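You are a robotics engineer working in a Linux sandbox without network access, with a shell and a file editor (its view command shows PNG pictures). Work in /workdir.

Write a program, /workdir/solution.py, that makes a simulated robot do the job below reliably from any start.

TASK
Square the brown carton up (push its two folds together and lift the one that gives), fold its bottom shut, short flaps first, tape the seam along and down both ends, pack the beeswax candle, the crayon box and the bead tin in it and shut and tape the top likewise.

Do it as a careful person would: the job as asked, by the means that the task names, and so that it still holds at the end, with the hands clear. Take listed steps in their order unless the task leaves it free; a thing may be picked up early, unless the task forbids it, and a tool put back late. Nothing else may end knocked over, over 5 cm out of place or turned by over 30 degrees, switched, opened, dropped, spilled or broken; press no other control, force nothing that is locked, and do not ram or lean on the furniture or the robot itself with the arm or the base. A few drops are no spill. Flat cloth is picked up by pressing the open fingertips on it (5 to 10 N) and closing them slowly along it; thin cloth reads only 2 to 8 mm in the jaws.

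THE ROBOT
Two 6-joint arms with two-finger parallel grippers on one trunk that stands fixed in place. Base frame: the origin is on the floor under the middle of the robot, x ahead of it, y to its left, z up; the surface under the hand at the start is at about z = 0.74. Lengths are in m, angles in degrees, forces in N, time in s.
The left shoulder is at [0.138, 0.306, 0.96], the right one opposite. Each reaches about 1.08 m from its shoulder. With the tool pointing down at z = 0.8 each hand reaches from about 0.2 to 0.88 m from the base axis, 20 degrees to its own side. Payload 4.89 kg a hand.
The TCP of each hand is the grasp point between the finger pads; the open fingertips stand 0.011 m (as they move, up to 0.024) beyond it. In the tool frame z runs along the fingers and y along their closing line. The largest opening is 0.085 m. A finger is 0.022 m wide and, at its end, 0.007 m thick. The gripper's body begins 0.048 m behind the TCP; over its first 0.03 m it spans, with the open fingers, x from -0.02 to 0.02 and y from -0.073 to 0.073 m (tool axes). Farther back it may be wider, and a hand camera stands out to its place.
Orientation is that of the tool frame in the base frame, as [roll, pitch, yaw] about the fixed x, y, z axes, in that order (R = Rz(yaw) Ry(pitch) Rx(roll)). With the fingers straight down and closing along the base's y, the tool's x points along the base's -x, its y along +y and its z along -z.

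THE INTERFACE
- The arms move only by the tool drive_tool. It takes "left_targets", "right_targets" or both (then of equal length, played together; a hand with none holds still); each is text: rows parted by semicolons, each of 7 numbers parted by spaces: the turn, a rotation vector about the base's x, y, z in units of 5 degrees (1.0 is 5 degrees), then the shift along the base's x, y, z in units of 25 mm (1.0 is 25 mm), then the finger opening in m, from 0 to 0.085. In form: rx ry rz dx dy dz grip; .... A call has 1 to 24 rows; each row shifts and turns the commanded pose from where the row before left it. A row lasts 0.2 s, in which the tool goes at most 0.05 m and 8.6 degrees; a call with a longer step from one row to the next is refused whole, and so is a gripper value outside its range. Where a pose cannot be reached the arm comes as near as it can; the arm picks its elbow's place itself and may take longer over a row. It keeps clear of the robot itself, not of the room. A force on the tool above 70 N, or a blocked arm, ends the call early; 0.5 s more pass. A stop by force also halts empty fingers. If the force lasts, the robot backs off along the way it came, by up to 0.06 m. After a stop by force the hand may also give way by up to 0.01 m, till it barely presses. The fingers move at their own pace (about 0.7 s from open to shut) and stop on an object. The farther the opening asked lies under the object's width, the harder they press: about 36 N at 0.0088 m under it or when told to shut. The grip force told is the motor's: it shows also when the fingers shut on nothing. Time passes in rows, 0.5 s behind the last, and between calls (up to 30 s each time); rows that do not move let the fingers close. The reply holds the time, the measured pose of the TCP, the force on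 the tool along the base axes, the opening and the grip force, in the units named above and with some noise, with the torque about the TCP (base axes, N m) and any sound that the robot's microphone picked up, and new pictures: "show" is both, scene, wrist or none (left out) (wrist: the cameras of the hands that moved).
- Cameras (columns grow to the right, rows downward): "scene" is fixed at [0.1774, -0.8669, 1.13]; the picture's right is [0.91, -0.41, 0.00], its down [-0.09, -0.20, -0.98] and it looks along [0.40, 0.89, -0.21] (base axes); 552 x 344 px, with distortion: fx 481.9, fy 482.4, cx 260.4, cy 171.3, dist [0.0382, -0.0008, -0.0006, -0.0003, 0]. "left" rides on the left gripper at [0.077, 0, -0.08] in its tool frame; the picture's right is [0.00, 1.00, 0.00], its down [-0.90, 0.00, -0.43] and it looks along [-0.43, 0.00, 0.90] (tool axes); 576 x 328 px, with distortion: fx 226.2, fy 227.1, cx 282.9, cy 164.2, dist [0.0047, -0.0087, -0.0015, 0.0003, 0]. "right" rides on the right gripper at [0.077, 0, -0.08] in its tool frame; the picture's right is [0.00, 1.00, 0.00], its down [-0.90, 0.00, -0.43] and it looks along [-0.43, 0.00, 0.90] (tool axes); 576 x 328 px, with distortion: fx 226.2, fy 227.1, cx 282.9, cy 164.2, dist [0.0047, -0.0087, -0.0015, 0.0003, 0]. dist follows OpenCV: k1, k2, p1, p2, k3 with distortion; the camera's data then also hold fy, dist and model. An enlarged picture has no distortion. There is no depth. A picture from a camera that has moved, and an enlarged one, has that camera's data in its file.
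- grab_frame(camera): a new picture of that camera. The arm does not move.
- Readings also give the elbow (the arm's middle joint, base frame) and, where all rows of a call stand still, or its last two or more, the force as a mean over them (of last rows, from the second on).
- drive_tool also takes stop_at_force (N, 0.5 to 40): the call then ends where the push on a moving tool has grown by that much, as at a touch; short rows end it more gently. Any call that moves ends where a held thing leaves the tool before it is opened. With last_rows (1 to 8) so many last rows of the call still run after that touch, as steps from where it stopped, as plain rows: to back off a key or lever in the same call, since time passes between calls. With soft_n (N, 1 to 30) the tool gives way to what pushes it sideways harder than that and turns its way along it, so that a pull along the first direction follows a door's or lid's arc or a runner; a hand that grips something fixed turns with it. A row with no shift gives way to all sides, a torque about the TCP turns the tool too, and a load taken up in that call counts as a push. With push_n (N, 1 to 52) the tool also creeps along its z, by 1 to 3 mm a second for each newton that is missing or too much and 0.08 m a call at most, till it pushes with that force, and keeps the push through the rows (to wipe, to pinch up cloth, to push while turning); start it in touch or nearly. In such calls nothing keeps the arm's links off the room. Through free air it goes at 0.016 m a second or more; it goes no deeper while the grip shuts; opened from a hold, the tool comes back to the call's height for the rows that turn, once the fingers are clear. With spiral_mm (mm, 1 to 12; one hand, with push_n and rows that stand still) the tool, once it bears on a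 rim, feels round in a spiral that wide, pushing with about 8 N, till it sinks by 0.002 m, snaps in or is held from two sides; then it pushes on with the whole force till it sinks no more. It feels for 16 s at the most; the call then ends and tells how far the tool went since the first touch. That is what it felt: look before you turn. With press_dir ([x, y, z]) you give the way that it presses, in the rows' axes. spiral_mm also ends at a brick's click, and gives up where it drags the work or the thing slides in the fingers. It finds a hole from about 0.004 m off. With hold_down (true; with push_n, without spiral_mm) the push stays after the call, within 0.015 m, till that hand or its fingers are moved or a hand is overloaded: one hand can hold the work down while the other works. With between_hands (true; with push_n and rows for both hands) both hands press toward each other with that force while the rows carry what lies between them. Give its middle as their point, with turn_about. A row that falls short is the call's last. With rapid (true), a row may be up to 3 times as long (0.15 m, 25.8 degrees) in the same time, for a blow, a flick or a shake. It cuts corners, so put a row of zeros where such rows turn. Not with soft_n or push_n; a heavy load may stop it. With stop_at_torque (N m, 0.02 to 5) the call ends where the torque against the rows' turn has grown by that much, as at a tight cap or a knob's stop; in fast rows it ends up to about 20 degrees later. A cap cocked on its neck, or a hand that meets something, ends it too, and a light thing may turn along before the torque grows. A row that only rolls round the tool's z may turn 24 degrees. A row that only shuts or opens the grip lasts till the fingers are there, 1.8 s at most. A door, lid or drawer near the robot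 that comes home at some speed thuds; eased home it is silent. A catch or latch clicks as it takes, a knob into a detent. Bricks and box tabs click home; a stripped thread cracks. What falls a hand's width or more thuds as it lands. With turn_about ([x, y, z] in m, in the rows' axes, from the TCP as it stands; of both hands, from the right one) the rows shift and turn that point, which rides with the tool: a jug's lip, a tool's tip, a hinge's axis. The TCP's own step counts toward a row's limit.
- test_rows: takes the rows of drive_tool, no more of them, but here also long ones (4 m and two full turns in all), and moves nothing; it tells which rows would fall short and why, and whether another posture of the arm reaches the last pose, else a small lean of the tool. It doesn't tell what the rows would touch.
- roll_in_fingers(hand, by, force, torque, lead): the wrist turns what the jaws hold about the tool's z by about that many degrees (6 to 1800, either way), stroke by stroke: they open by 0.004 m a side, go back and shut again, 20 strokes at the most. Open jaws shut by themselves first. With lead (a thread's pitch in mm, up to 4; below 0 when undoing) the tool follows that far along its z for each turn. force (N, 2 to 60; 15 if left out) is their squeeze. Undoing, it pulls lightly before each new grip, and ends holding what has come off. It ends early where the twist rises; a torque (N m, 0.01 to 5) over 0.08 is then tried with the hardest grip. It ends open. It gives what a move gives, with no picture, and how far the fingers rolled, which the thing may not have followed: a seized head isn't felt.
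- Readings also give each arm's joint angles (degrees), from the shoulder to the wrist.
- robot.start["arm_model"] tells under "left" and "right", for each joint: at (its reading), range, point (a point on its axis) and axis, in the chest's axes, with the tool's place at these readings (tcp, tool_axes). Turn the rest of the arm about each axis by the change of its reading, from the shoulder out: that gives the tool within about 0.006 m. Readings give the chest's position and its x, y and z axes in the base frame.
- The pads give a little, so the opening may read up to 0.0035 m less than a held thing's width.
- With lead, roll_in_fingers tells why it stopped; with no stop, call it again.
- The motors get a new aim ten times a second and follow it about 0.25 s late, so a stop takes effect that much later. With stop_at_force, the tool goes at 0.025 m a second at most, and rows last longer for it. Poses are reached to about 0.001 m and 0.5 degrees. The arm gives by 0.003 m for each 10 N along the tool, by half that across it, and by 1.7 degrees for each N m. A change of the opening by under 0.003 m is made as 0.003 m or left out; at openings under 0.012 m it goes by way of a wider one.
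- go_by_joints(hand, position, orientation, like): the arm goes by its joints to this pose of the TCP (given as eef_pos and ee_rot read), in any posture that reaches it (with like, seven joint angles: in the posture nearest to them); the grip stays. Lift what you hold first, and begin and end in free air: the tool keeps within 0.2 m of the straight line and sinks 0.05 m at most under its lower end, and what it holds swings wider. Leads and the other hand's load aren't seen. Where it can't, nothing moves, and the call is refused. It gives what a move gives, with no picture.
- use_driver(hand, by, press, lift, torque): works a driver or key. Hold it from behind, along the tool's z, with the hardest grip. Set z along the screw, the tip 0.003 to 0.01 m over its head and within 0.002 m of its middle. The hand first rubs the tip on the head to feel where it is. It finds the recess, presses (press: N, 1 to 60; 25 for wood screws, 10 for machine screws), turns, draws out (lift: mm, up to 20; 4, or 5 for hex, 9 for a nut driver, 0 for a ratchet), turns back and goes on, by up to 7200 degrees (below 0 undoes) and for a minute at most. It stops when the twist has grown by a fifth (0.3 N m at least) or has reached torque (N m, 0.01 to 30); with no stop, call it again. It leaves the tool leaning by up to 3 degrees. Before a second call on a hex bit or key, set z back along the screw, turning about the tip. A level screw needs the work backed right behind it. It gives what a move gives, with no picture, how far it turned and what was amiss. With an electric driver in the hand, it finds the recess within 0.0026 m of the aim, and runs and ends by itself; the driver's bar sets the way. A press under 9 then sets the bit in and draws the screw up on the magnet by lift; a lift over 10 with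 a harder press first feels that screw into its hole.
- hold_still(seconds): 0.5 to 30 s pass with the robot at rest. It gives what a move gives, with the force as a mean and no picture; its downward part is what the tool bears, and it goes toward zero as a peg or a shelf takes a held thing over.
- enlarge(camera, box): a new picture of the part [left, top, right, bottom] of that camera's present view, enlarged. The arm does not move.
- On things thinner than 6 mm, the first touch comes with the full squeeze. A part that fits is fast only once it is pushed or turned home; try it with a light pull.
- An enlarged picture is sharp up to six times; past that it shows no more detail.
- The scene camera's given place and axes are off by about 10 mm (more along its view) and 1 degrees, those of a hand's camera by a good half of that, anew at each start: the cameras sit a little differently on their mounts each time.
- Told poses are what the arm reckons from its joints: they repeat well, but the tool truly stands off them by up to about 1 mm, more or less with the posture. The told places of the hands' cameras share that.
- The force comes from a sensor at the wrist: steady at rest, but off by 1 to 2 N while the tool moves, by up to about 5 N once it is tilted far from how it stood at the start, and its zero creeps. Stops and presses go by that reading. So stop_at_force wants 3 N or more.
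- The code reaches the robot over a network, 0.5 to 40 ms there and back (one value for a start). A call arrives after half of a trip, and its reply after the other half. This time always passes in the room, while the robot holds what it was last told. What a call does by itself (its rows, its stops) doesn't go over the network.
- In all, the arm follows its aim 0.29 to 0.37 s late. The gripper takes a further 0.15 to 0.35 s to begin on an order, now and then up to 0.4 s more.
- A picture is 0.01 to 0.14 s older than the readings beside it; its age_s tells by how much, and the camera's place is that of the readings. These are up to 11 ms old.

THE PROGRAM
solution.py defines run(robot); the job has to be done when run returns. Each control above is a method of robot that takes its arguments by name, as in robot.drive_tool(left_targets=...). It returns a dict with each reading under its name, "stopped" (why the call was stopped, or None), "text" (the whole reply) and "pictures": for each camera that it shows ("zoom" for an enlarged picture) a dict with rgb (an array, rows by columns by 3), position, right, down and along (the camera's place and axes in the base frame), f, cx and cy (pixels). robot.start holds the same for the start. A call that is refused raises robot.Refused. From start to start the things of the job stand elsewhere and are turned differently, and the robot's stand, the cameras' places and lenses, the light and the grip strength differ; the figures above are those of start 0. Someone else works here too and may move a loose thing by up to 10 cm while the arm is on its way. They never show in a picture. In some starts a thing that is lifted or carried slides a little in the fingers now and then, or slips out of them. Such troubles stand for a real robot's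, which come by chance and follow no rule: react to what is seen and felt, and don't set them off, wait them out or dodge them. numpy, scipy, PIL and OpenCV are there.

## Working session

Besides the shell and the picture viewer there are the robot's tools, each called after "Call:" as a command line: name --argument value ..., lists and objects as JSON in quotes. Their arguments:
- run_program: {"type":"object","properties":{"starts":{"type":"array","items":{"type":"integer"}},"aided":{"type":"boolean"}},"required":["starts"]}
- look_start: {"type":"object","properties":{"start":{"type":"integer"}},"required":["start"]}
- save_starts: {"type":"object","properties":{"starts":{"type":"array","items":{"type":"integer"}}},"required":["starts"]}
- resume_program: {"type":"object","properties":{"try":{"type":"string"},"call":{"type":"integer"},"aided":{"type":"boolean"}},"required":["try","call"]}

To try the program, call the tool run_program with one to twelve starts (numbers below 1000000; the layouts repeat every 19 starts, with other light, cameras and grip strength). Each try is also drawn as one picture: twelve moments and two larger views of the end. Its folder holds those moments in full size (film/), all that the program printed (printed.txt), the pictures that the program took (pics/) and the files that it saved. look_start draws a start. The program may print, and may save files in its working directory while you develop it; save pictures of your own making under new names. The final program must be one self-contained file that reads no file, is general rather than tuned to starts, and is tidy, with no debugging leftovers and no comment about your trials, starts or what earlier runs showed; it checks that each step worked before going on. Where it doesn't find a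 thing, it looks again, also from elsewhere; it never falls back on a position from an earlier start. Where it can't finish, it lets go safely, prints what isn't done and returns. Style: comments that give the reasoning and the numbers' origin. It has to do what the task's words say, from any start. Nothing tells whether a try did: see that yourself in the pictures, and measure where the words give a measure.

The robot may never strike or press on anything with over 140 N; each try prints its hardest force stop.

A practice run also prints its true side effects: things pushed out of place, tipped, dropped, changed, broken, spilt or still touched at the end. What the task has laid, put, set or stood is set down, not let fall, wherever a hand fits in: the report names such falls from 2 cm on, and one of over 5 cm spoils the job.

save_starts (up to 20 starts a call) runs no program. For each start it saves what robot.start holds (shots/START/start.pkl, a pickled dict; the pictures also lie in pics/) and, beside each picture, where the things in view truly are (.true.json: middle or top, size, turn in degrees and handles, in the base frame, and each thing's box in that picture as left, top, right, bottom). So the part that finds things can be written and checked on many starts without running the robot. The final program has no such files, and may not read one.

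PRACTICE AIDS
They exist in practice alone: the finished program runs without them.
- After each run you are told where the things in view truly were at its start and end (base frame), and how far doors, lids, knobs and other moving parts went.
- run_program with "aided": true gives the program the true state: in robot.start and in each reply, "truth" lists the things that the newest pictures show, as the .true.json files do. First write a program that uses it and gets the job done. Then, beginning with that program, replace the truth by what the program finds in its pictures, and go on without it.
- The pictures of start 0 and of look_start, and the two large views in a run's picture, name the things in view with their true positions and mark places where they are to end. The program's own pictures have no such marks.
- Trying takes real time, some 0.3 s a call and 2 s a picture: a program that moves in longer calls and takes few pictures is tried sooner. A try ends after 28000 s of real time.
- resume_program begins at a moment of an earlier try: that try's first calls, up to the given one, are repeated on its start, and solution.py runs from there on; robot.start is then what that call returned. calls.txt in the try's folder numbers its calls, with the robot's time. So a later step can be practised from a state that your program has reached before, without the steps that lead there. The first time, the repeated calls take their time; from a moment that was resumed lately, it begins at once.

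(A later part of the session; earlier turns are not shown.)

```bash
cd /workdir && cat src/e_look.py src/f_room.py src/g_poses.py
```

```text
# ---------------------------------------------------------------- finding things

class Eyes:
    """Takes the hands' cameras to where they see a thing, and measures it."""

    def __init__(self, robot, arms):
        self.robot, self.arms = robot, arms
        self.cameras = {hand: Camera(robot.start['pictures'][hand]) for hand in HANDS}
        self.first = [View(robot.start['pictures'][hand], self.cameras[hand]) for hand in HANDS]

    def look(self, hand):
        if self.arms.off_aim(hand) and np.linalg.norm(self.arms.force(hand)) < 3:
            self.arms.take_pose(hand)       # the aim has drifted at a stop
        return View(self.robot.grab_frame(camera=hand)['pictures'][hand], self.cameras[hand])

    @staticmethod
    def viewpoint(hand, pose, height, distance, facing, lean=0.0):
        """A pose from which the part of the picture above the fingers shows a place from this distance."""
        target = np.array([pose[0], pose[1], TABLE + height]) - 0.02 * level(facing)
        inward = np.cross((target - BASE[hand]) * [1, 1, 0], Z)
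        options = []
        for extra in range(0, 61, 5):       # a far place is seen at a slant
            R = turn(inward, extra) @ leaning(level(facing), lean)
            options.append((target - (distance - 0.08) * R[:, 2], R, 0.085))
        return max(options, key=lambda o: min(slack(hand, *o[:2]), 15))

    def survey(self):
        """Find the carton, the gun and the goods roughly, and calibrate both cameras on the way."""
        views = list(self.first)
        starts = {hand: self.arms.pose(hand)[0] for hand in HANDS}
        facing = heading(np.cross(starts['left'] - starts['right'], Z))
        for shift in (-0.04 * X, 0.12 * X, 0.2 * Y, -0.2 * Y):
            self.arms.travel(**{hand: self.viewpoint(hand, starts[hand] + shift, 0, 0.5, facing) for hand in HANDS})
            views += [self.look(hand) for hand in HANDS]
            found = {t: search(views, t, sum(starts.values()) / 2, 0.75, t.headings) for t in (FLAT, GUN, TIN)}
            if all(score > 0.45 for _, score in found.values()):
                break
        else:
            raise Failed('the carton, the tape gun and the goods are not all to be seen')
        flat, gun, tin = (found[t][0] for t in (FLAT, GUN, TIN))
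        goods = search(views, CRAYONS, tin, 0.2, CRAYONS.headings)[0]
        facing = heading(goods - gun) - 90
        for turned, lean in ((60, 10), (-60, 0)):
            self.arms.travel(left=self.viewpoint('left', 0.6 * goods + 0.4 * flat, 0, 0.42, facing - turned, lean),
                             right=self.viewpoint('right', 0.65 * gun + 0.35 * flat, 0, 0.42, facing + turned, lean))
            views += [self.look(hand) for hand in HANDS]
        self.arms.travel(left=self.viewpoint('left', goods, 0.03, 0.3, facing),
                         right=self.viewpoint('right', gun - 0.03 * level(gun[2]), 0.03, 0.33, facing))
        views += [self.look(hand) for hand in HANDS]
        self.arms.travel(left=self.viewpoint('left', flat, 0, 0.4, facing))
        views.append(self.look('left'))
        for view in views:
            view.camera.calibrate(view)
        return views, fit(views, FLAT.model, flat, (0.02, 0.02, 8))[0], fit(views, GUN.model, gun, (0.02, 0.02, 8))[0], goods

    def look_from_both_sides(self, frame, height, distance):
        self.arms.travel(**{hand: self.viewpoint(hand, frame, height, distance, frame[2] - 55 * side, 22)
                            for hand, side in SIDE.items()})
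        return [self.look(hand) for hand in HANDS]



# ---------------------------------------------------------------- room to work

class Room:
    """The table as a map of what is free, and how easily the arms can take a pose over it."""
    LOW = 0.06      # the height of all that lies about: the gun is the thickest thing, 0.058

    def __init__(self, views, flat, gun):
        # A spot is free if any one picture shows the table there, or if the carton lies on it.
        self.cells = plan([], 0, flat, 0.9, ())[0]
        free = np.zeros(self.cells.shape[:2], np.uint8)
        for view in views:
            free |= view.read(view.colour['green'] * view.free, view.project(self.cells)) > 0.6
        self.draw(free, placed(flat, FLAT_OUTLINE * 1.02), 1)
        free = cv2.morphologyEx(free, cv2.MORPH_OPEN, np.ones((2, 2), np.uint8))
        free = cv2.morphologyEx(free, cv2.MORPH_CLOSE, np.ones((3, 3), np.uint8))
        labels = cv2.connectedComponents(free)[1]
        free = np.uint8(labels == labels[len(free) // 2, len(free) // 2])
        table = cv2.fillConvexPoly(np.zeros_like(free), cv2.convexHull(cv2.findNonZero(free)), 1)
        self.to_edge = self.distances(table)
        free |= self.to_edge < 0.015
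        for solid in GUN_BODY:              # the table shows under the gun's handle
            self.draw(free, placed(gun, solid), 0)
        self.to_things = self.distances(free)
        leaflet, score = search(views, LEAFLET, flat, 0.55, LEAFLET.headings)
        self.leaflet = leaflet if score > 0.45 else None

    @staticmethod
    def distances(inside):
        inside = np.uint8(inside)
        return STEP * (cv2.distanceTransform(inside, cv2.DIST_L2, 5) - cv2.distanceTransform(1 - inside, cv2.DIST_L2, 5))

    def index(self, points):
        return np.int32(np.clip(np.round((points[..., :2] - self.cells[0, 0, :2]) / STEP), 0, len(self.cells) - 1))

    def draw(self, layer, points, value):
        cv2.fillConvexPoly(layer, cv2.convexHull(self.index(points)), value)

    def lookup(self, layer, points):
        index = self.index(points)
        return layer[index[..., 1], index[..., 0]]

    def gaps(self, points):
        """How far these points are from the things on the table."""
        height = points[..., 2] - TABLE
        beside, above = self.lookup(self.to_things, points), height - self.LOW
        gaps = np.where(above > 0, np.hypot(np.maximum(beside, 0), above), beside)
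        if self.leaflet is not None:
            u, v, _ = np.moveaxis((points - [*self.leaflet[:2], 0]) @ turn(Z, self.leaflet[2]), -1, 0)
            out = np.array([sin(27) * height - cos(27) * u, np.abs(v) - 0.21, height - 0.265, u - 0.2])
            gaps = np.minimum(gaps, np.linalg.norm(np.maximum(out, 0), axis=0) + np.minimum(out.max(axis=0), 0))
        return gaps

    def ease(self, frames, why=None, load=None, **ways):
        """For each frame (x, y, heading), how easily the hands take these poses, given in that frame.

        1 stands for 15 degrees to spare in every joint and 15 mm around the arms; below 0 it can't be done.
        """
        frames = np.atleast_2d(frames)
        turns = Rotation.from_euler('z', frames[:, 2:], degrees=True).as_matrix()
        scores, arms = {}, []
        for hand, way in ways.items():
            p = np.einsum('fij,nj->fni', turns, [g[0] for g in way]) + (frames * [1, 1, 0] + TABLE * Z)[:, None]
            R = turns[:, None] @ np.array([g[1] for g in way])
            spare, _, arm = posture(hand, p, R)
            own = np.array([gripper(g[2]) + (load if load and hand == 'right' else []) for g in way])
            balls = np.concatenate([p[:, :, None] + np.einsum('fnij,nkj->fnki', R, own[..., :3]), arm], axis=2)
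            radii = np.r_[own[0, :, 3], [0.06] * 3, [0.045] * 2, [0.06] * 4, 0.075]
            arms.append((balls, radii))
            x, y, z = np.moveaxis(balls[:, :, :-7], -1, 0)
            trunk = np.minimum(np.hypot(x, y) - 0.08, np.hypot(np.maximum(x - 0.15, 0), np.maximum(z - 0.8, 0)))
            scores[hand + ' reach'] = spare / 15
            scores[hand + ' things'] = (self.gaps(balls) - radii).min(axis=2) / 0.015
            scores[hand + ' table'] = (balls[:, :, 4:, 2] - TABLE - radii[4:]).min(axis=2) / 0.015
            scores[hand + ' trunk'] = (trunk - radii[:-7]).min(axis=2) / 0.015
            scores[hand + ' itself'] = between_balls(balls[:, :, :-9], radii[:-9], balls[:, :, -4:], radii[-4:]) / 0.015
        if len(arms) == 2:
            (left, left_radii), (right, right_radii) = arms
            scores['arms'] = np.minimum(between_balls(left[:, :, -10:], left_radii[-10:], right, right_radii),
                                        between_balls(left, left_radii, right[:, :, -10:], right_radii[-10:])) / 0.015
        if why is not None: why.update({k: v[0] for k, v in scores.items()})
        return np.min([score.min(axis=1) for score in scores.values()], axis=0)


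def gripper(opening):
    """Balls (x, y, z, radius) in the tool frame that stand for fingertips, knuckles, body and camera."""
    y = opening / 2
    return [(0, side * at, z, r) for at, z, r in ((y + 0.003, tip(opening) - 0.008, 0.012), (0.3 * y + 0.042, -0.05, 0.02))
            for side in (1, -1)] + [(-0.01, 0, -0.1, 0.045), (0, 0, -0.17, 0.045), (0.08, 0, -0.1, 0.028)]


def between_balls(a, a_radii, b, b_radii):
    return (np.linalg.norm(a[..., None, :] - b[..., None, :, :], axis=-1) - a_radii[:, None] - b_radii).min(axis=(-1, -2))


# ---------------------------------------------------------------- where the hands go
# Poses are (position, orientation, opening) in the carton's frame: x along the seam and away from
# the robot, y to the left, z from the table top.


def on(frame, pose):
    """A pose, or a list of them, taken from a frame (x, y, heading) to the base frame."""
    if isinstance(pose, list):
        return [on(frame, p) for p in pose]
    return placed(frame, pose[0]), turn(Z, frame[2]) @ pose[1], pose[2]


def shifted(pose, by):
    return pose[0] + by, pose[1], pose[2]


def fingertips(point, R, opening):
    """The pose that puts the middle between the fingertips at a point."""
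    return np.asarray(point, float) - tip(opening) * R[:, 2], R, opening


def at_fold(hand, angle, squeeze, lap=0.003, lean=0.0):
    """A hand's two fingers against a fold of the carton, which rests on its lowest hinge at y = 0.

    The wall from that hinge to the fold (0.22 on the left, 0.15 on the right) has risen by angle.
    The fingers stand squeeze too close, and reach down past the fold by lap.
    """
    side = SIDE[hand]
    wall = 0.22 if hand == 'left' else 0.15
    R = leaning(-side * Y, lean)
    point = np.array([0, side * wall * cos(angle), 0.0035 + wall * sin(angle)])
    point += (0.0123 - squeeze) * R[:, 0] + lap * R[:, 2]      # half a finger's width and half the board
    if angle > 45:                          # a steep wall meets the leaning fingers' tips before their sides
        point += side * Y * max(lap, 0) * sin(max(lean + angle - 90, 0))
    point[2] = max(point[2], 0.0005 + 0.011 * sin(lean))
    return fingertips(point, R, 0.05)


def at_wall(hand, height, slope, gap):
    """A hand's two fingers on the middle of a long wall; slope turns both hands about the line between them."""
    inward, along = -SIDE[hand] * Y, sin(slope) * X - cos(slope) * Z
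    R = tool(cos(40) * inward + sin(40) * along, sin(40) * inward - cos(40) * along)
    return fingertips(height * Z - (0.0785 + gap) * inward - 0.011 * R[:, 0], R, 0.07)


def on_flap(hinge, inward, angle, radius, R, opening, off=0.0):
    """Fingertips on the outside of a flap that has been folded inward by angle, radius from its hinge."""
    normal = sin(angle) * Z - cos(angle) * inward
    off += 0.0015 + 0.011 * abs(normal @ R[:, 0]) + 0.007 * abs(normal @ R[:, 1]) / (2 if opening else 1)    # half a board, half a finger
    return fingertips(hinge + radius * (sin(angle) * inward + cos(angle) * Z) + off * normal, R, opening)


def on_far_flap(rim, angle, off=0.0):
    """The right hand, wide open along the seam: its far finger folds the far short flap."""
    pose = on_flap(np.array([HALF_LENGTH, -0.012, rim - 0.004]), -X, angle, np.interp(angle, (0, 90), (0.06, 0.066)),
                   leaning(Y, 0), 0.085, off)
    return shifted(pose, -0.046 * X)


def on_near_flap(rim, angle, off=0.0, turned=0.0):
    return on_flap(np.array([-HALF_LENGTH, -0.012, rim - 0.004]), X, angle, np.interp(angle, (0, 90), (0.06, 0.04)),
                   leaning(level(turned), 40), 0.0, off)


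def on_long_flap(hand, rim, angle, lean, off=0.0, turned=0.0):
    side = SIDE[hand]
    return on_flap(np.array([0, side * HALF_WIDTH, rim]), -side * Y, angle, np.interp(angle, (0, 90), (0.062, 0.048)),
                   leaning(level(-side * (90 - turned)), lean), 0.0, off)


# The gun is held by its handle close to the roll, with the fingers slanted towards its nose.
GRIP, ROLLER = np.array([-0.052, -0.0175, 0]), np.array([0.141, -0.048, 0])


def gun_axes(dive):
    """The gun standing over the seam with its nose pointing away, and down by dive."""
    nose = cos(dive) * X - sin(dive) * Z
    return np.column_stack([nose, np.cross(-Y, nose), -Y])


def with_roller(point, dive, hold):
    """The right hand's pose that puts the roller's middle at a point; hold is the tool's pose in the gun's frame."""
    axes = gun_axes(dive)
    return point + axes @ (hold[0] - ROLLER), axes @ hold[1], 0.0
```

```bash
cd /workdir && cat src/h_strokes.py src/i_job.py
```

```text
# ---------------------------------------------------------------- the strokes of each step
# A stroke is (speed in m a row, poses of the left hand, poses of the right hand); a hand with no
# poses holds still. Each step has a few variants, so that an arm near its limits can take another.

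def pairs(speed, poses):
    return speed, [left for left, _ in poses], [right for _, right in poses]


def folds(left, right, squeeze, lap=0.003, leans=(0, 0)):
    return at_fold('left', left, squeeze, lap, leans[0]), at_fold('right', right, squeeze, lap, leans[1])


def squaring(lean):
    """From the right angle on: past it, and down on the short wall, with the carton's middle at y = 0.

    The creases spring back by 47 degrees, so the walls are bent on to their stop at about 137.
    """
    def stroke(*rows):
        return pairs(0.01, [[shifted(pose, 0.075 * Y) for pose in folds(left, right, squeeze, lap, leans)]
                            for left, right, squeeze, lap, *leans in rows])
    return [stroke((45, 45, 0.002, 0.01, 0, 0), (55, 55, 0.002, 0.01, 4, 2), (64, 64, 0.002, 0.01, 8, 6),
                   (68.5, 68.5, 0.002, 0.01, 13, 11)),
            stroke((60, 60, 0.002, 0.01, 6, 6), (50, 48, 0.002, 0.01, 0, 6), (60, 36, 0.002, 0.01, lean / 3, 10),
                   (70, 24, 0.002, 0.01, 0.6 * lean, 18), (80, 12, 0.002, 0.01, lean, 26),
                   (86, 5, 0.001, 0.01, lean, 30), (90, 0, 0, 0.01, lean, 32)),
            stroke((90, 0, -0.02, 0, lean, 32), (90, 0, -0.03, -0.07, lean, 32))]


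def walls(height, slope, gap):
    return [at_wall(hand, height, slope, gap) for hand in HANDS]


def rolling(before, after, slope):
    """Clamp the carton by its long walls and turn its near side up; before and after are its middle's heights.

    3 mm too close on either side is about 10 N. It is carried 12 mm above where its lowest edge would touch.
    """
    return [pairs(0.045, [walls(before + 0.1, slope, 0.05), walls(before, slope, 0.025)]),
            pairs(0.006, [walls(before, slope, -0.003)]),
            pairs(0.015, [walls(before * cos(a) + after * sin(a) + 0.012, slope - a, -0.003) for a in np.arange(0, 91, 7.5)]),
            pairs(0.004, [walls(after, slope - 90, -0.003)]),
            pairs(0.006, [walls(after, slope - 90, 0.025)]),
            pairs(0.045, [walls(after + 0.15, slope - 90, 0.05)])]


def creasing(rim, variant):
    """Fold the short flaps, then the long ones over them.

    Both short flaps are pushed at once, as one alone would skew the carton. They spring back half way,
    so the right hand's open fingers hold both down till the left long flap lies over them.
    """
    near_turn, left_turn, right_turn = variant

    def near(angle, off=0.0):
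        return on_near_flap(rim, angle, off, near_turn)

    def left(angle, lean, off=0.0):
        return on_long_flap('left', rim, angle, lean, off, left_turn)

    def right(angle, off=0.0):
        return on_long_flap('right', rim, angle, 35, off, right_turn)

    back = -near(105)[1][:, 2]
    return [(0.045, [shifted(near(0, 0.03), 0.05 * Z), near(0, 0.015)],
             [shifted(on_far_flap(rim, 0, 0.015), 0.05 * Z), on_far_flap(rim, 0, 0.015)]),
            pairs(0.012, [(near(a), on_far_flap(rim, b)) for a, b in (
                (0, 0), (12, 12), (27, 25), (48, 40), (66, 52), (82, 64), (94, 76), (102, 88), (105, 98))]),
            (0.02, [shifted(near(105), 0.03 * back), shifted(near(105), 0.12 * back)], []),
            (0.045, [(np.array([-0.17, 0.15, rim + 0.08]), leaning(unit(X - Y), 50), 0.0),
                     shifted(left(0, 55, 0.02), 0.02 * Z), left(0, 55, 0.02)], []),
            (0.01, [left(a, 55) for a in (0, 10, 20, 35, 55)], []),
            (0.03, [], [shifted(on_far_flap(rim, 98), 0.11 * Z), shifted(right(0, 0.02), 0.06 * Z), right(0, 0.02)]),
            (0.012, [left(70, 48), left(82, 42), left(90, 35), left(90, 35, -0.002)], []),
            (0.012, [], [right(a) for a in (0, 10, 20, 35, 55, 70, 82, 90)]),
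            (0.015, [left(90, 35, 0.09)], [right(90, 0.09)])]


def ends(strokes):
    """Both hands' poses at the start and at the end of each stroke."""
    ways = {hand: [] for hand in HANDS}
    for k, (_, *poses) in enumerate(strokes):
        for hand, way in zip(HANDS, poses):
            way = way or ways[hand][-1:]
            ways[hand] += [way[0], way[-1]] if k == 0 else [way[-1]]
    return ways


SLOPES = (45, 60, 30, 75)
CREASINGS = ((0, 0, 0), (-35, 30, 0), (0, 0, 30), (-35, 30, 30))

USUAL_HOLD = GRIP, leaning(X, 41)
TAPINGS = (list(itertools.product((100, 90), (40, 60))), list(itertools.product((25, 38), (-90, -60))))


def taping_ends(rim, part, variant, hold):
    top = rim + 0.0045
    if part == 0:
        dive, lean = variant
        left = fingertips([-0.08, 0, top], leaning(X, lean), 0.07)
        places = (0.135, -0.055, dive), (0.12, 0, 85), (0.05, 0.012, 60)
    else:
        dive, towards = variant
        left = fingertips([0.05 if towards == -90 else 0.02, 0.058, top], leaning(level(towards), 45), 0.0)
        places = (-0.02, 0.012, 50), (-0.12, 0.012, dive), (-0.128, -0.055, dive)
    load = [(*(np.array(c) - hold[0]) @ hold[1], r) for c, r in (((0.036, 0.011, 0), 0.053), ((-0.14, -0.0175, 0), 0.02))]
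    return dict(left=[left] * 3, right=[with_roller(np.array([x, 0, top + z]), a, hold) for x, z, a in places], load=load)


# ---------------------------------------------------------------- the job

class Job:
    def __init__(self, robot):
        self.arms = Arms(robot)
        self.eyes = Eyes(robot, self.arms)

    # -- moving in the carton's frame

    def easiest(self, frame, variants, ways):
        """The first variant of a step that the arms take with ease, or else the easiest."""
        return max(variants, key=lambda variant: min(self.room.ease(frame, **ways(variant))[0], 1))

    def play(self, frame, strokes, rest=0):
        for speed, *poses in strokes:
            self.arms.move(speed, rest=rest, **{hand: on(frame, way) for hand, way in zip(HANDS, poses) if way})

    def come_to(self, frame, stroke):
        """Take both hands through free air to where a stroke begins."""
        self.arms.travel(**{hand: on(frame, way[0]) for hand, way in zip(HANDS, stroke[1:]) if way})

    def pushes(self, idle, directions):
        return {hand: (idle[hand] - self.arms.force(hand)) @ direction for hand, direction in directions.items()}

    def press_down(self, goals, force, speed=0.006):
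        """Lower the hands, which stand at rest, to these goals and on till each bears on with that force."""
        idle, depths = {hand: self.arms.force(hand) for hand in goals}, dict.fromkeys(goals, 0.0003 * force)
        for _ in range(5):
            self.arms.move(speed, rest=2, **{hand: shifted(goal, -depths[hand] * Z) for hand, goal in goals.items()})
            pushes = self.pushes(idle, dict.fromkeys(goals, -Z))
            log('press', pushes, depths)
            if all(abs(push - force) < 0.25 * force for push in pushes.values()):
                return True
            for hand, push in pushes.items():
                depths[hand] += np.clip(0.0004 * (force - push), -0.004, 0.004)     # the arm gives 0.3 mm a newton
        return False

    # -- choosing the place to work

    def choose_site(self):
        """The carton's place and heading at which the hardest of all steps is easiest."""
        sites = np.array([[self.flat[0] + x, self.flat[1] + y, angle] for x in np.arange(-0.2, 0.21, 0.01)
                          for y in np.arange(-0.2, 0.21, 0.02) for angle in range(-50, 31, 10)])
        feet = np.array([placed(site, FOOT) for site in sites])
        ease = np.minimum(self.room.lookup(self.room.to_edge, feet) / 0.02, self.room.gaps(feet) / 0.03).min(axis=1)
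        sites, ease = sites[ease > 0.45], np.minimum(ease[ease > 0.45], 1.6)
        steps = [[taping_ends(rim, part, v, USUAL_HOLD) for v in variants] for rim in RIM.values() for part, variants in enumerate(TAPINGS)]
        steps += [[ends(rolling(*heights, slope)) for slope in SLOPES] for heights in ((0.1135, 0.0555), (0.12, 0.12))]
        steps += [[ends(squaring(lean)) for lean in (0, 30)]]
        steps += [[ends(creasing(rim, variant)) for variant in CREASINGS] for rim in RIM.values()]
        for variants in steps:
            ease = np.minimum(ease, np.max([self.room.ease(sites, **ways) for ways in variants], axis=0))
            keep = ease >= min(0.4, ease.max() - 0.6)
            sites, ease = sites[keep], ease[keep]
        log('site ease', ease.max(), len(sites))
        return sites[np.argmax(ease - np.abs(sites[:, 2]) / 50)]

    # -- squaring

    def find_flat(self):
        views = self.eyes.look_from_both_sides(self.flat + [0, 0, 90], 0, 0.42)
        pose, score = search(views, FLAT, self.flat, 0.2, self.flat[2] + np.arange(-45, 46, 5))
        pose, confirmed, _ = fit(views, FLAT.model, pose, (0.02, 0.02, 8))
        log('flat', pose, score, confirmed)
        if confirmed < 0.4:
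            raise Failed('the flat carton is not to be seen')
        self.flat = pose

    def place_for_flat(self):
        """Where the flat carton has to lie so that the fingers get at both folds; at best, where it is."""
        here = self.flat + [0, 0, 90]
        frames = np.array([here] + [[self.site[0] + x, self.site[1] + y, self.site[2] + angle]
                                    for x in np.arange(-0.08, 0.121, 0.01) for y in np.arange(-0.12, 0.121, 0.005)
                                    for angle in range(-25, 26, 5)])
        outline_ = FLAT_OUTLINE @ turn(Z, 90)

        def gaps(share):
            between_ = here + share * (frames - here)
            turns = Rotation.from_euler('z', between_[:, 2:], degrees=True).as_matrix()
            points = np.einsum('fij,nj->fni', turns, outline_) + (between_ * [1, 1, 0] + TABLE * Z)[:, None]
            return self.room.gaps(points).min(axis=1), self.room.lookup(self.room.to_edge, points).min(axis=1)

        (first, _), (third, _), (most, _), (last, edge) = map(gaps, (0, 0.33, 0.66, 1))
        keep = (np.min([third, most, last], axis=0) >= min(first[0], 0.005) - 0.001) & (edge > -0.05)
        keep[0] = True
        frames = frames[keep]
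        poses = [[shifted(pose, -0.035 * Y) for pose in folds(angle, 0, -0.004)] for angle in (0, 25)]
        ease = self.room.ease(frames, left=[p[0] for p in poses], right=[p[1] for p in poses])
        ease[0] -= max(abs(here[2] - self.site[2]) - 25, 0) / 5       # in the air it is turned by 30 degrees at most
        if ease[0] > 0.5:
            log('flat is fine', ease[0])
            return None
        far = np.linalg.norm((frames - self.site) * [1, 1, 0.002], axis=1) + np.linalg.norm((frames - here) * [1, 1, 0.002], axis=1)
        best = np.argmax(np.minimum(ease, 1.2) - 2 * far)
        log('drag', here, frames[best], ease[0], ease[best])
        return frames[best] if ease[best] > ease[0] + 0.2 else None

    def drag(self, goal):
        """Slide the flat carton with a shut hand pressed on either half of it."""
        here = self.flat + [0, 0, 90]

        def hands(variant, height=0.0075):                              # two boards thick
            x, y, lean = variant
            return {hand: fingertips([x, y * side, height], leaning(level(-55 * side), lean), 0.0) for hand, side in SIDE.items()}

        variant = max(itertools.product((0, -0.04), (0.14, 0.11), (15, 45)), key=lambda v: min(
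            1, *self.room.ease([here, goal], **{hand: [pose] for hand, pose in hands(v).items()})))
        self.arms.travel(**{hand: on(here, pose) for hand, pose in hands(variant, 0.1).items()})
        self.arms.move(rest=2, **{hand: on(here, pose) for hand, pose in hands(variant, 0.025).items()})
        if self.press_down({hand: on(here, pose) for hand, pose in hands(variant).items()}, 6):
            heights = {hand: self.arms.aim[hand][0][2] for hand in HANDS}
            ways = {hand: [on(here + (goal - here) * k / 8, pose) for k in range(1, 9)] for hand, pose in hands(variant).items()}
            self.arms.move(0.008, 2, **{hand: [shifted(p, (heights[hand] - p[0][2]) * Z) for p in way] for hand, way in ways.items()})
            log('dragged', [self.arms.force(h) for h in HANDS])
            self.flat = goal - [0, 0, 90]
        self.arms.move(0.02, **{hand: shifted(self.arms.aim[hand], 0.1 * Z) for hand in HANDS})

    def square(self):
        for _ in range(3):
            self.find_flat()
            goal = self.place_for_flat()
            if goal is None:
                break
            self.drag(goal)
        else:
            self.find_flat()
        # The hinge between the two lower walls lies 0.035 right of the middle; it ends 0.075 left of the site.
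        start = self.flat + [0, 0, 90] + 0.035 * level(self.flat[2])
        end = self.site + 0.075 * level(self.site[2] + 90)
        down = pairs(0.04, [[shifted(p, rise * Z) for p in folds(0, 0, -0.007)] for rise in (0.12, 0.02)])
        self.come_to(start, down)
        self.play(start, [down, pairs(0.01, [folds(0, 0, -0.007)])], rest=2)
        idle = {hand: self.arms.force(hand) for hand in HANDS}
        inward = {hand: -side * level(start[2] + 90) for hand, side in SIDE.items()}
        self.play(start, [pairs(0.004, [folds(0, 0, 0.0085)])], rest=2)
        log('squeeze', self.pushes(idle, inward))
        self.play(start, [pairs(0.01, [folds(angle, 0, squeeze) for angle, squeeze in (
            (1, 0.0085), (2, 0.0085), (3, 0.0085), (4, 0.008), (6, 0.008), (10, 0.007), (15, 0.006), (20, 0.005))])], rest=2)
        log('lifted', self.pushes(idle, inward))
        rows = [on(start + (end - start) * share, list(folds(*row))) for share, *row in (
            (0, 25, 5, 0.004), (0.1, 27, 15, 0.003, 0.005), (0.3, 29.5, 24, 0.0025, 0.007), (0.5, 32, 32, 0.002, 0.008),
            (0.7, 35, 35, 0.002, 0.009), (0.9, 38, 38, 0.002, 0.01), (1, 45, 45, 0.002, 0.01))]
        self.arms.move(0.012, left=[row[0] for row in rows], right=[row[1] for row in rows])
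        self.play(self.site, squaring(self.easiest(self.site, (0, 30), lambda lean: ends(squaring(lean)))))
        self.carton = self.site

    # -- the squared carton

    def find_carton(self, model, cut, numbers, spread):
        """Measure the carton where it is expected, or near there; returns the model's other numbers."""
        views = self.eyes.look_from_both_sides(self.carton, cut.top, 0.44)
        rough, score = search(views, cut, self.carton, 0.15, self.carton[2] + np.arange(-40, 41, 5))
        fits = [fit(views, model, [*pose, *numbers], [0.015, 0.015, 5, *spread]) for pose in (self.carton, rough)]
        found, confirmed, doubt = max(fits, key=lambda f: f[1])
        log('carton', found, 'rough', rough, round(score, 2), [round(f[1], 2) for f in fits], doubt)
        if confirmed < 0.3:
            raise Failed('the carton does not stand as it should')
        self.carton = found[:3]
        return found[3:]

    def roll_over(self, before, after):
        def ways(slope):
            return ends(rolling(before, after, slope))
        slope = max(SLOPES, key=lambda slope: min(1, *self.room.ease([self.carton, self.site], **ways(slope))))
        come, squeeze, roll, *leave = rolling(before, after, slope)
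        self.come_to(self.carton, come)
        self.play(self.carton, [come], rest=2)
        idle = {hand: self.arms.force(hand) for hand in HANDS}
        self.play(self.carton, [squeeze], rest=2)
        log('clamp', slope, self.pushes(idle, {hand: -side * level(self.carton[2] + 90) for hand, side in SIDE.items()}))
        frames = np.linspace(self.carton, self.site, len(roll[1]))
        self.arms.move(roll[0], **{hand: list(map(on, frames, way)) for hand, way in zip(HANDS, roll[1:])})
        self.play(self.site, leave)
        self.carton = self.site

    def crease(self, end):
        strokes = creasing(RIM[end], self.easiest(self.carton, CREASINGS, lambda v: ends(creasing(RIM[end], v))))
        self.come_to(self.carton, strokes[0])
        self.play(self.carton, strokes)

    def do(self):
        views, self.flat, self.gun, self.goods = self.eyes.survey()
        self.room = Room(views, self.flat, self.gun)
        self.site = self.choose_site()
        log('site', self.site)
        self.square()
        self.find_carton(lying(0.126), section(-0.126, 0.126, 0.15), [0], [3])
        self.roll_over(0.1135, 0.126)
        self.find_carton(standing('bottom'), section(-0.114, 0.114, 0.15), [0, 0, 0, 0, 0], [3, 5, 5, 5, 5])
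        self.crease('bottom')
        self.find_carton(standing('bottom'), section(-0.114, 0.114, 0.15), [0, 45, 45, 87, 87], [3, 10, 10, 5, 5])
```

```bash
cd /workdir && cat dev/lib1.py
```

```text
import numpy as np, time
from scipy.spatial.transform import Rotation as Rot
np.set_printoptions(precision=4,suppress=True,linewidth=160)
X,Y,Z=np.eye(3)
def unit(v):
    v=np.asarray(v,float); return v/np.linalg.norm(v)
def rot(axis,deg): return Rot.from_rotvec(unit(axis)*np.radians(deg)).as_matrix()
def tool(z,x=None,y=None):
    z=unit(z)
    if y is not None:
        y=unit(y-z*np.dot(y,z)); x=np.cross(y,z)
    else:
        x=np.asarray(x,float); x=unit(x-z*np.dot(x,z)); y=np.cross(z,x)
    return np.column_stack([x,y,z])
DOWN=tool(-Z,y=Y)
class Bot:
    def __init__(s,robot):
        s.r=robot; s.last=robot.start; s.cmd={}; s.grip={}; s.truth={}; s.n=0
        s.take(robot.start)
        for h in ('left','right'):
            s.cmd[h]=s.pose(h); s.grip[h]=min(0.085,round(s.last[h+'_gripper_width'],3))
    def take(s,r):
        if 'left_eef_pos' in r: s.last=r
        t=r.get('truth')
        if t:
            if isinstance(t,dict): t=t.get('things',t)
            for k in t: s.truth[k['name']]=k
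        return r
    def call(s,name,**kw):
        s.n+=1
        r=s.take(getattr(s.r,name)(**kw))
        for l in r['text'].split('\n'):
            if l.startswith('heard'): print('   ',s.n,l)
        return r
    def pose(s,h):
        return np.array(s.last[h+'_eef_pos']),Rot.from_euler('xyz',s.last[h+'_ee_rot'],degrees=True).as_matrix()
    def force(s,h): return np.array(s.last[h+'_ft_force'])
    def sync(s,h): s.cmd[h]=s.pose(h)
    def play(s,paths,**kw):
        "paths: hand -> list of (p,R,grip) absolute, one per row"
        n=len(next(iter(paths.values())))
        show=kw.pop('show',None)
        for a in range(0,n,24):
            args={}
            for h,path in paths.items():
                p0,R0=s.cmd[h]; rows=[]
                for p,R,g in path[a:a+24]:
                    rv=np.degrees(Rot.from_matrix(R@R0.T).as_rotvec())/5; d=(p-p0)/0.025
                    rows.append(' '.join('%.5f'%v for v in [*rv,*d])+' %.4f'%g); p0,R0=p,R
                args[h+'_targets']='; '.join(rows)
            if show and a+24>=n: args['show']=show
            r=s.call('drive_tool',**args,**kw)
            for h,path in paths.items():
                p,R,g=path[a:a+24][-1]; s.cmd[h]=(p,R); s.grip[h]=g
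            if 'out of reach' in r['text']:
                print('   SHORT:',[l for l in r['text'].split('\n') if 'out of reach' in l])
                for h in paths:
                    if h+' hand out of reach' in r['text']: s.sync(h)
                return r
            if r['stopped']:
                for h in s.cmd: s.sync(h)
                print('   stopped:',r['stopped'][:90])
                return r
        return r
    def move(s,left=None,right=None,v=0.04,w=8,hold=0,**kw):
        "left/right: (p,R,grip) or list of these; None entries keep the value"
        goals={h:(g if isinstance(g,list) else [g]) for h,g in (('left',left),('right',right)) if g is not None}
        cur={h:(*s.cmd[h],s.grip[h]) for h in goals}; paths={h:[] for h in goals}
        for k in range(max(len(g) for g in goals.values())):
            nxt={}; n=1
            for h in goals:
                g=goals[h][min(k,len(goals[h])-1)]; g=list(g)+[None]*(3-len(g))
                g=[c if a is None else a for a,c in zip(g,cur[h])]; g[0]=np.asarray(g[0],float); nxt[h]=g
                n=max(n,np.linalg.norm(g[0]-cur[h][0])/v,np.degrees(Rot.from_matrix(g[1]@cur[h][1].T).magnitude())/w)
            n=int(np.ceil(n-1e-6))
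            for h in goals:
                rv=Rot.from_matrix(nxt[h][1]@cur[h][1].T).as_rotvec()
                for i in range(1,n+1):
                    paths[h].append((cur[h][0]+(nxt[h][0]-cur[h][0])*i/n,Rot.from_rotvec(rv*i/n).as_matrix()@cur[h][1],nxt[h][2]))
            cur=nxt
        for h in paths: paths[h]+=[paths[h][-1]]*hold
        return s.play(paths,**kw)
    def rep(s,tag=''):
        o=f'[{s.n} t={s.last["time_s"]:.1f}] {tag}'
        for h in ('left','right'):
            p,R=s.pose(h); e=(p-s.cmd[h][0])*1000; a=np.degrees(Rot.from_matrix(R@s.cmd[h][1].T).magnitude())
            f=lambda a,n=1:','.join('%.*f'%(n,x) for x in a)
            o+=f' |{h[0]} p={f(p,4)} e={f(e)} a={a:.1f} F={f(s.force(h))} w={s.last[h+"_gripper_width"]*1000:.1f}'
        print(o)
    def look(s,cam): return s.call('grab_frame',camera=cam)
    def cam_at(s,cam_pos,target,down):
        "tool pose which puts the hand camera at cam_pos looking at target"
        al=unit(np.asarray(target)-cam_pos); dn=unit(down-al*np.dot(down,al)); ri=np.cross(dn,al)
        C=np.column_stack([ri,dn,al]); Ct=np.column_stack([[0,1,0],unit([-.902,0,-.431]),unit([-.431,0,.902])])
        R=C@Ct.T
        return cam_pos-R@np.array([0.077,0,-0.08]),R
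    def tr(s,cam='scene',tag=''):
        s.truth={k:v for k,v in s.truth.items() if 'carton' not in k}
        for c in cam.split(): s.look(c)
        o=tag+' '
        for k,v in sorted(s.truth.items()):
            if 'now' in v: o+=f"{k[13:].replace(' flap','').replace('bottom','B').replace('top','T')}={v['now']:.0f} "
        c=s.truth.get('brown carton')
        if c: o+=f"c={c['centre']} yaw={c['yaw']} tilt={c['tilt']}"
        print(o)
TZ=0.74
def tip(w): return float(np.interp(w,[0,.03,.05,.07,.085],[.024,.0235,.021,.016,.011]))

def square(b,B1,u1,over=145):
    c=b.truth['brown carton']; o=np.array(c['centre']); o[2]=TZ+0.0035
    u0=rot(Z,c['yaw'])@X; B0=o+u0*0.11; OP=0.05
    turn=np.degrees(np.arctan2(np.cross(u0,u1)[2],u0@u1))
    def at(be,ga,sq,k=0,lap=0.003,ll=0,lr=0,dz=0):
        u=rot(Z,turn*k)@u0; B=B0+(B1-B0)*k*[1,1,0]+dz*Z; out={}
        for h,sg,r,a,lean in (('left',-1,0.22,be,ll),('right',1,0.15,ga,lr)):
            a,l=np.radians([a,lean]); P=B+r*(sg*np.cos(a)*u+np.sin(a)*Z)
            R=tool(-np.cos(l)*Z-sg*np.sin(l)*u,x=sg*u)
            p=P+(0.0123-sq)*R[:,0]+(lap-tip(OP))*R[:,2]
            low=(p+tip(OP)*R[:,2]+0.011*R[:,0])[2]
            p[2]+=max(0,TZ+0.0005-low)
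            out[h]=(p,R,OP)
        return out
    def go(seq,v=0.01,tag='',**kw): both(b,seq,v=v,**kw); b.rep(tag)
    go([at(0,0,-.012,dz=.2),at(0,0,-.012)],v=0.04,tag='down')
    go([at(0,0,.0085)],v=0.004,tag='squeezed')
    go([at(a,0,s) for a,s in ((1,.0085),(2,.0085),(3,.0085),(4,.008),(6,.008),(10,.007),(15,.006),(20,.005))],tag='20')
    go([at(25,5,.004),at(27,15,.003,.1,.005),at(32,32,.002,.5,.008),at(38,38,.002,.9,.01),at(45,45,.002,1,.01)],v=0.012,tag='90'); b.tr()
    h=over/2
    go([at(55,55,.002,1,.01,4,2),at(64,64,.002,1,.01,8,6),at(h,h,.002,1,.01,13,11)],tag='over'); b.tr()
    go([at(60,60,.002,1,.01,6,6),at(50,48,.002,1,.01,0,6)],tag='back'); b.tr()
    go([at(60,36,.002,1,.01,0,10),at(70,24,.002,1,.01,0,18),at(80,12,.002,1,.01,0,26),at(86,5,.001,1,.01,0,30),at(90,0,0,1,.01,0,32)],tag='laid'); b.tr()
    go([at(90,0,-.02,1,.0,0,32),at(90,0,-.05,1,-.05,0,32)],tag='off'); b.tr()
def clamp_pose(C,u,az,gap,lam=40,op=0.07):
    v=np.cross(Z,u); a,l=np.radians([az,lam]); d=v*np.sin(a)-Z*np.cos(a); out={}
    for h,sg in (('left',1),('right',-1)):
        n=sg*u; R=tool(np.cos(l)*n+np.sin(l)*d,x=np.sin(l)*n-np.cos(l)*d)
        out[h]=(C-n*(0.0785+gap)-0.016*R[:,2]-0.011*R[:,0],R,op)
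    return out
def both(b,seq,**kw):
    return b.move(left=[s['left'] for s in seq],right=[s['right'] for s in seq],**kw)
def turn(b,C,u,h0,h1,C1):
    C=np.array([C[0],C[1],TZ+h0]); C1=np.array([C1[0],C1[1],TZ+h1])
    both(b,[clamp_pose(C+0.1*Z,u,45,0.05),clamp_pose(C,u,45,0.03)]); b.rep('pre')
    both(b,[clamp_pose(C,u,45,-0.003)],v=0.006); b.rep('squeeze'); b.tr()
    seq=[]
    for a in np.arange(0,91,7.5):
        k=a/90; t=np.radians(a); P=C+(C1-C)*k; P[2]=TZ+h0*np.cos(t)+h1*np.sin(t)+0.012
        seq.append(clamp_pose(P,u,45-a,-0.003))
    both(b,seq,v=0.015); b.rep('turned'); b.tr()
    both(b,[clamp_pose(C1,u,-45,-0.003)],v=0.004); b.rep('down')
    both(b,[clamp_pose(C1,u,-45,0.03)],v=0.006); b.tr()
    both(b,[clamp_pose(C1+0.15*Z,u,-45,0.05)])
def parts(b):
    for k,t in b.truth.items():
        if 'carton' in k: print(k[13:],t.get('centre'),t.get('pivot'))
def onflap(H,i,phi,r,R,w,off=0,finger=0):
    "hand pose whose fingertip (finger=+-1: that one of the open pair along tool y) lies on the flap hinged at H that folds toward i"
    t=np.radians(phi); n=-np.cos(t)*i+np.sin(t)*Z
    P=H+r*(np.sin(t)*i+np.cos(t)*Z)+n*(0.0015+off+0.011*abs(n@R[:,0])+0.0035*abs(n@R[:,1]))
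    return (P-tip(w)*R[:,2]-finger*(w/2+0.0035)*R[:,1],R,w)
def leaning(i,deg): return tool(np.sin(np.radians(deg))*i-np.cos(np.radians(deg))*Z,x=-i)
def flaps(b,C,a,hl):
    hs=hl-0.004; l=np.cross(Z,a); e=-0.012*l; RA=tool(-Z,x=-l); fs=np.sign(RA[:,1]@a)
    def far(p,off=0): return onflap(C+e+0.1117*a+hs*Z,-a,p,np.interp(p,[0,90],[.06,.066]),RA,0.085,off,fs)
    def near(p,off=0): return onflap(C+e-0.1117*a+hs*Z,a,p,np.interp(p,[0,90],[.06,.04]),leaning(a,40),0.0,off)
    def lng(sg,p,off=0,lean=55): return onflap(C+sg*0.0767*l+hl*Z,-sg*l,p,np.interp(p,[0,90],[.062,.048]),leaning(-sg*l,lean),0.05,off)
    up=lambda P,dz: (P[0]+dz*Z,P[1],P[2])
    b.move(left=[up(near(0,.03),.04),near(0,.015)],right=[up(far(0,.015),.04),far(0,.015)]); b.rep('at')
    for seq in (((0,0),(12,12),(25,27),(40,48)),((52,66),(64,82),(76,94),(88,102),(98,105))):
        b.move(left=[near(q) for p,q in seq],right=[far(p) for p,q in seq],v=0.012,hold=2); b.rep('short'); b.tr()
    P=near(105); b.move(left=[(P[0]-0.03*P[1][:,2],P[1]),(P[0]-0.12*P[1][:,2],P[1])],v=0.02); b.tr(tag='held')
    P=lng(1,0,0.02); b.move(left=[(C-0.17*a+0.15*l+(hl+0.08)*Z,leaning(unit(a-l),50),0.05),up(P,0.02),P]); b.rep('long')
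    for seq in ((0,10,20),(35,55)):
        b.move(left=[lng(1,p) for p in seq],v=0.01,hold=2); b.rep('long %d'%seq[-1]); b.tr()
    P=lng(-1,0,0.02,35)
    b.move(right=[up(far(98),0.11),up(P,0.06),P],v=0.03); b.tr(tag='A out')
    b.move(left=[lng(1,p,0,q) for p,q in ((70,48),(82,42),(90,35))]+[lng(1,90,-0.002,35)],v=0.012,hold=2); b.rep('left shut'); b.tr()
    for seq in ((0,10,20,35),(55,70,82,90)):
        b.move(right=[lng(-1,p,0,35) for p in seq],v=0.012,hold=2); b.rep('right %d'%seq[-1]); b.tr()
    b.move(left=lng(1,90,0.07,35),right=lng(-1,90,0.07,35),v=0.015); b.tr(tag='free')
def gunR(psi,a):
    n=rot(Z,psi)@X; d=np.cross(Z,n); t=np.radians(a)
    gx=-np.cos(t)*d-np.sin(t)*Z; gz=-n
    return np.column_stack([gx,np.cross(gz,gx),gz])
G=np.array([-0.052,-0.0175,0]); ROL=np.array([0.141,-0.048,0])
def gripT(phi): return tool([np.sin(np.radians(phi)),0,-np.cos(np.radians(phi))],y=Y)
def gp(P,a,psi=90,phi=35):
    Rg=gunR(psi,a); return (np.array(P)+Rg@(G-ROL),Rg@gripT(phi),0.0)
def gunrel(b):
    g=b.truth['blue tape gun']; p,R=b.pose('right'); T=gripT(35)@R.T
    print('gun rel',T@(np.array(g['centre'])-p)+G,T@(np.array(g['handles'][0])-p)+G,g['yaw'],g.get('tilt'))
def roll_over(b,C,u,h0,h1,C1,az=60,first=True):
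    C=np.array([C[0],C[1],TZ+h0]); C1=np.array([C1[0],C1[1],TZ+h1])
    if first: both(b,[clamp_pose(C+0.12*Z,u,az,0.05),clamp_pose(C,u,az,0.03)])
    else: both(b,[clamp_pose(C,u,a,0.03) for a in np.linspace(az-90,az,7)[1:]])
    b.rep('pre')
    both(b,[clamp_pose(C,u,az,-0.003)],v=0.006); b.rep('squeeze')
    seq=[]
    for a in np.arange(0,91,7.5):
        k=a/90; t=np.radians(a); P=C+(C1-C)*k; P[2]=TZ+h0*np.cos(t)+h1*np.sin(t)+0.012
        seq.append(clamp_pose(P,u,az-a,-0.003))
    both(b,seq,v=0.015); b.rep('turned')
    both(b,[clamp_pose(C1,u,az-90,-0.003)],v=0.004); b.rep('down')
    for i in range(3):
        if not both(b,[clamp_pose(C1,u,az-90,0.03)],v=0.006)['stopped']: break
    b.tr()
```

```bash
cd /workdir && cat runs/036_start21/calls.txt | cut -c1-150 | tail -40; cat runs/036_start21/printed.txt | tail -20; ls runs/036_start21; nproc
```

```text
27 43.4 s grab_frame
28 43.5 s grab_frame
29 46.0 s drive_tool
30 47.9 s drive_tool
31 49.3 s drive_tool
32 51.2 s drive_tool
33 54.4 s drive_tool
34 59.5 s drive_tool
35 62.4 s drive_tool
36 67.8 s drive_tool
37 68.7 s drive_tool
38 70.0 s drive_tool
39 71.9 s drive_tool
40 74.8 s drive_tool
41 74.8 s grab_frame
42 74.9 s grab_frame
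43 79.3 s drive_tool
44 81.2 s drive_tool
45 83.3 s drive_tool
46 86.7 s drive_tool
47 88.0 s drive_tool
48 89.6 s drive_tool
49 91.1 s drive_tool
50 96.5 s drive_tool
51 97.4 s drive_tool
52 97.4 s grab_frame
53 97.5 s grab_frame
54 100.3 s drive_tool
55 101.5 s drive_tool
56 105.6 s drive_tool
57 107.6 s drive_tool
58 111.0 s drive_tool
59 113.6 s drive_tool
60 116.5 s drive_tool
61 117.9 s drive_tool
62 120.8 s drive_tool
63 122.8 s drive_tool
64 124.9 s drive_tool
65 124.9 s grab_frame
66 125.0 s grab_frame
      true: backB=0 backT=0 backW=178 frontB=0 frontT=0 leftB=0 leftT=0 leftW=2 rightB=-0 c=[0.644, 0.095, 0.742] yaw=-68.0 tilt=0
[6 t=26] drag [ 0.6718  0.0246 22.5718] [0.6532 0.045  5.    ] -1.8317 1.4384
[9 t=32] press {'left': 11.5, 'right': 19.6} {'left': 0.0018, 'right': 0.0018}
[10 t=33] press {'left': 6.8, 'right': 11.2} {'left': -0.0004, 'right': -0.0022}
[11 t=35] press {'left': 6.6, 'right': 8.9} {'left': -0.0007, 'right': -0.0043}
[12 t=36] press {'left': 4.9, 'right': 6.7} {'left': -0.001, 'right': -0.0054}
[13 t=40] dragged [array([0.7, 0.9, 3.9]), array([ 1. , -1.9,  5.7])]
[15 t=43] flat [  0.655    0.043  -84.5439] 0.9784 1.0
      true: backB=0 backT=0 backW=178 frontB=0 frontT=0 leftB=0 leftT=0 leftW=2 rightB=0 rightW=2 
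[15 t=43] flat is fine 1.4384
[19 t=51] squeeze {'left': 17.8335, 'right': 16.5584}
[20 t=54] lifted {'left': 11.2634, 'right': 9.8266}
    25 stopped in row 5 (left hand): the held thing left the tool; the commanded pose i
[27 t=75] carton [ 0.6434  0.1    -9.6197  5.4187] rough [  0.6432   0.115  -10.    ] 0.65 [np.float32(0.33), np.float32(0.43)] [0.0004 0.0004 0.2276 0.217 ]
      true: backB=0 backT=0 backW=111 frontB=0 frontT=0 leftB=0 leftT=0 leftW=69 rightB=0 rightW=69 c=[0.653, 0.165, 0.845] yaw=-100.0 tilt=69
[30 t=83] clamp 45 {'left': 6.6609, 'right': 7.204}
[36 t=97] carton [ 0.6295  0.0641 -8.4673  3.6052 -1.7541 -0.4313 -0.4656  0.681 ] rough [  0.7582   0.06   -10.    ] 0.51 [np.float32(0.78), np.float32(0.13)] [0.0003 0.0004 0.239  0.3186 0.6312 0.5846 0.8911 0.5579]
      true: backB=0 backT=0 backW=94 frontB=0 frontT=2 leftB=0 leftT=0 leftW=86 rightB=0 rightW=86 c=[0.645, 0.14, 0.866] yaw=172.0 tilt=90
[47 t=125] carton [ 0.6234  0.0512 -9.5885  3.8686 53.0272 81.2986 80.8214 80.8732] rough [ 0.6195  0.0641 -8.4673] 0.62 [np.float32(0.45), np.float32(0.46)] [0.0004 0.0004 0.3729 0.4698 1.4037 2.2866 1.7443 1.8818]
      true: backB=-1 backT=2 backW=91 frontB=12 frontT=-2 leftB=82 leftT=0 leftW=89 rightB=72 rightT=0 rightW=89 c=[0.629, 0.085, 0.866] yaw=170.0 tilt=90
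calls.txt
film
film.png
pics
printed.txt
solution.py
survey.pkl
2
```

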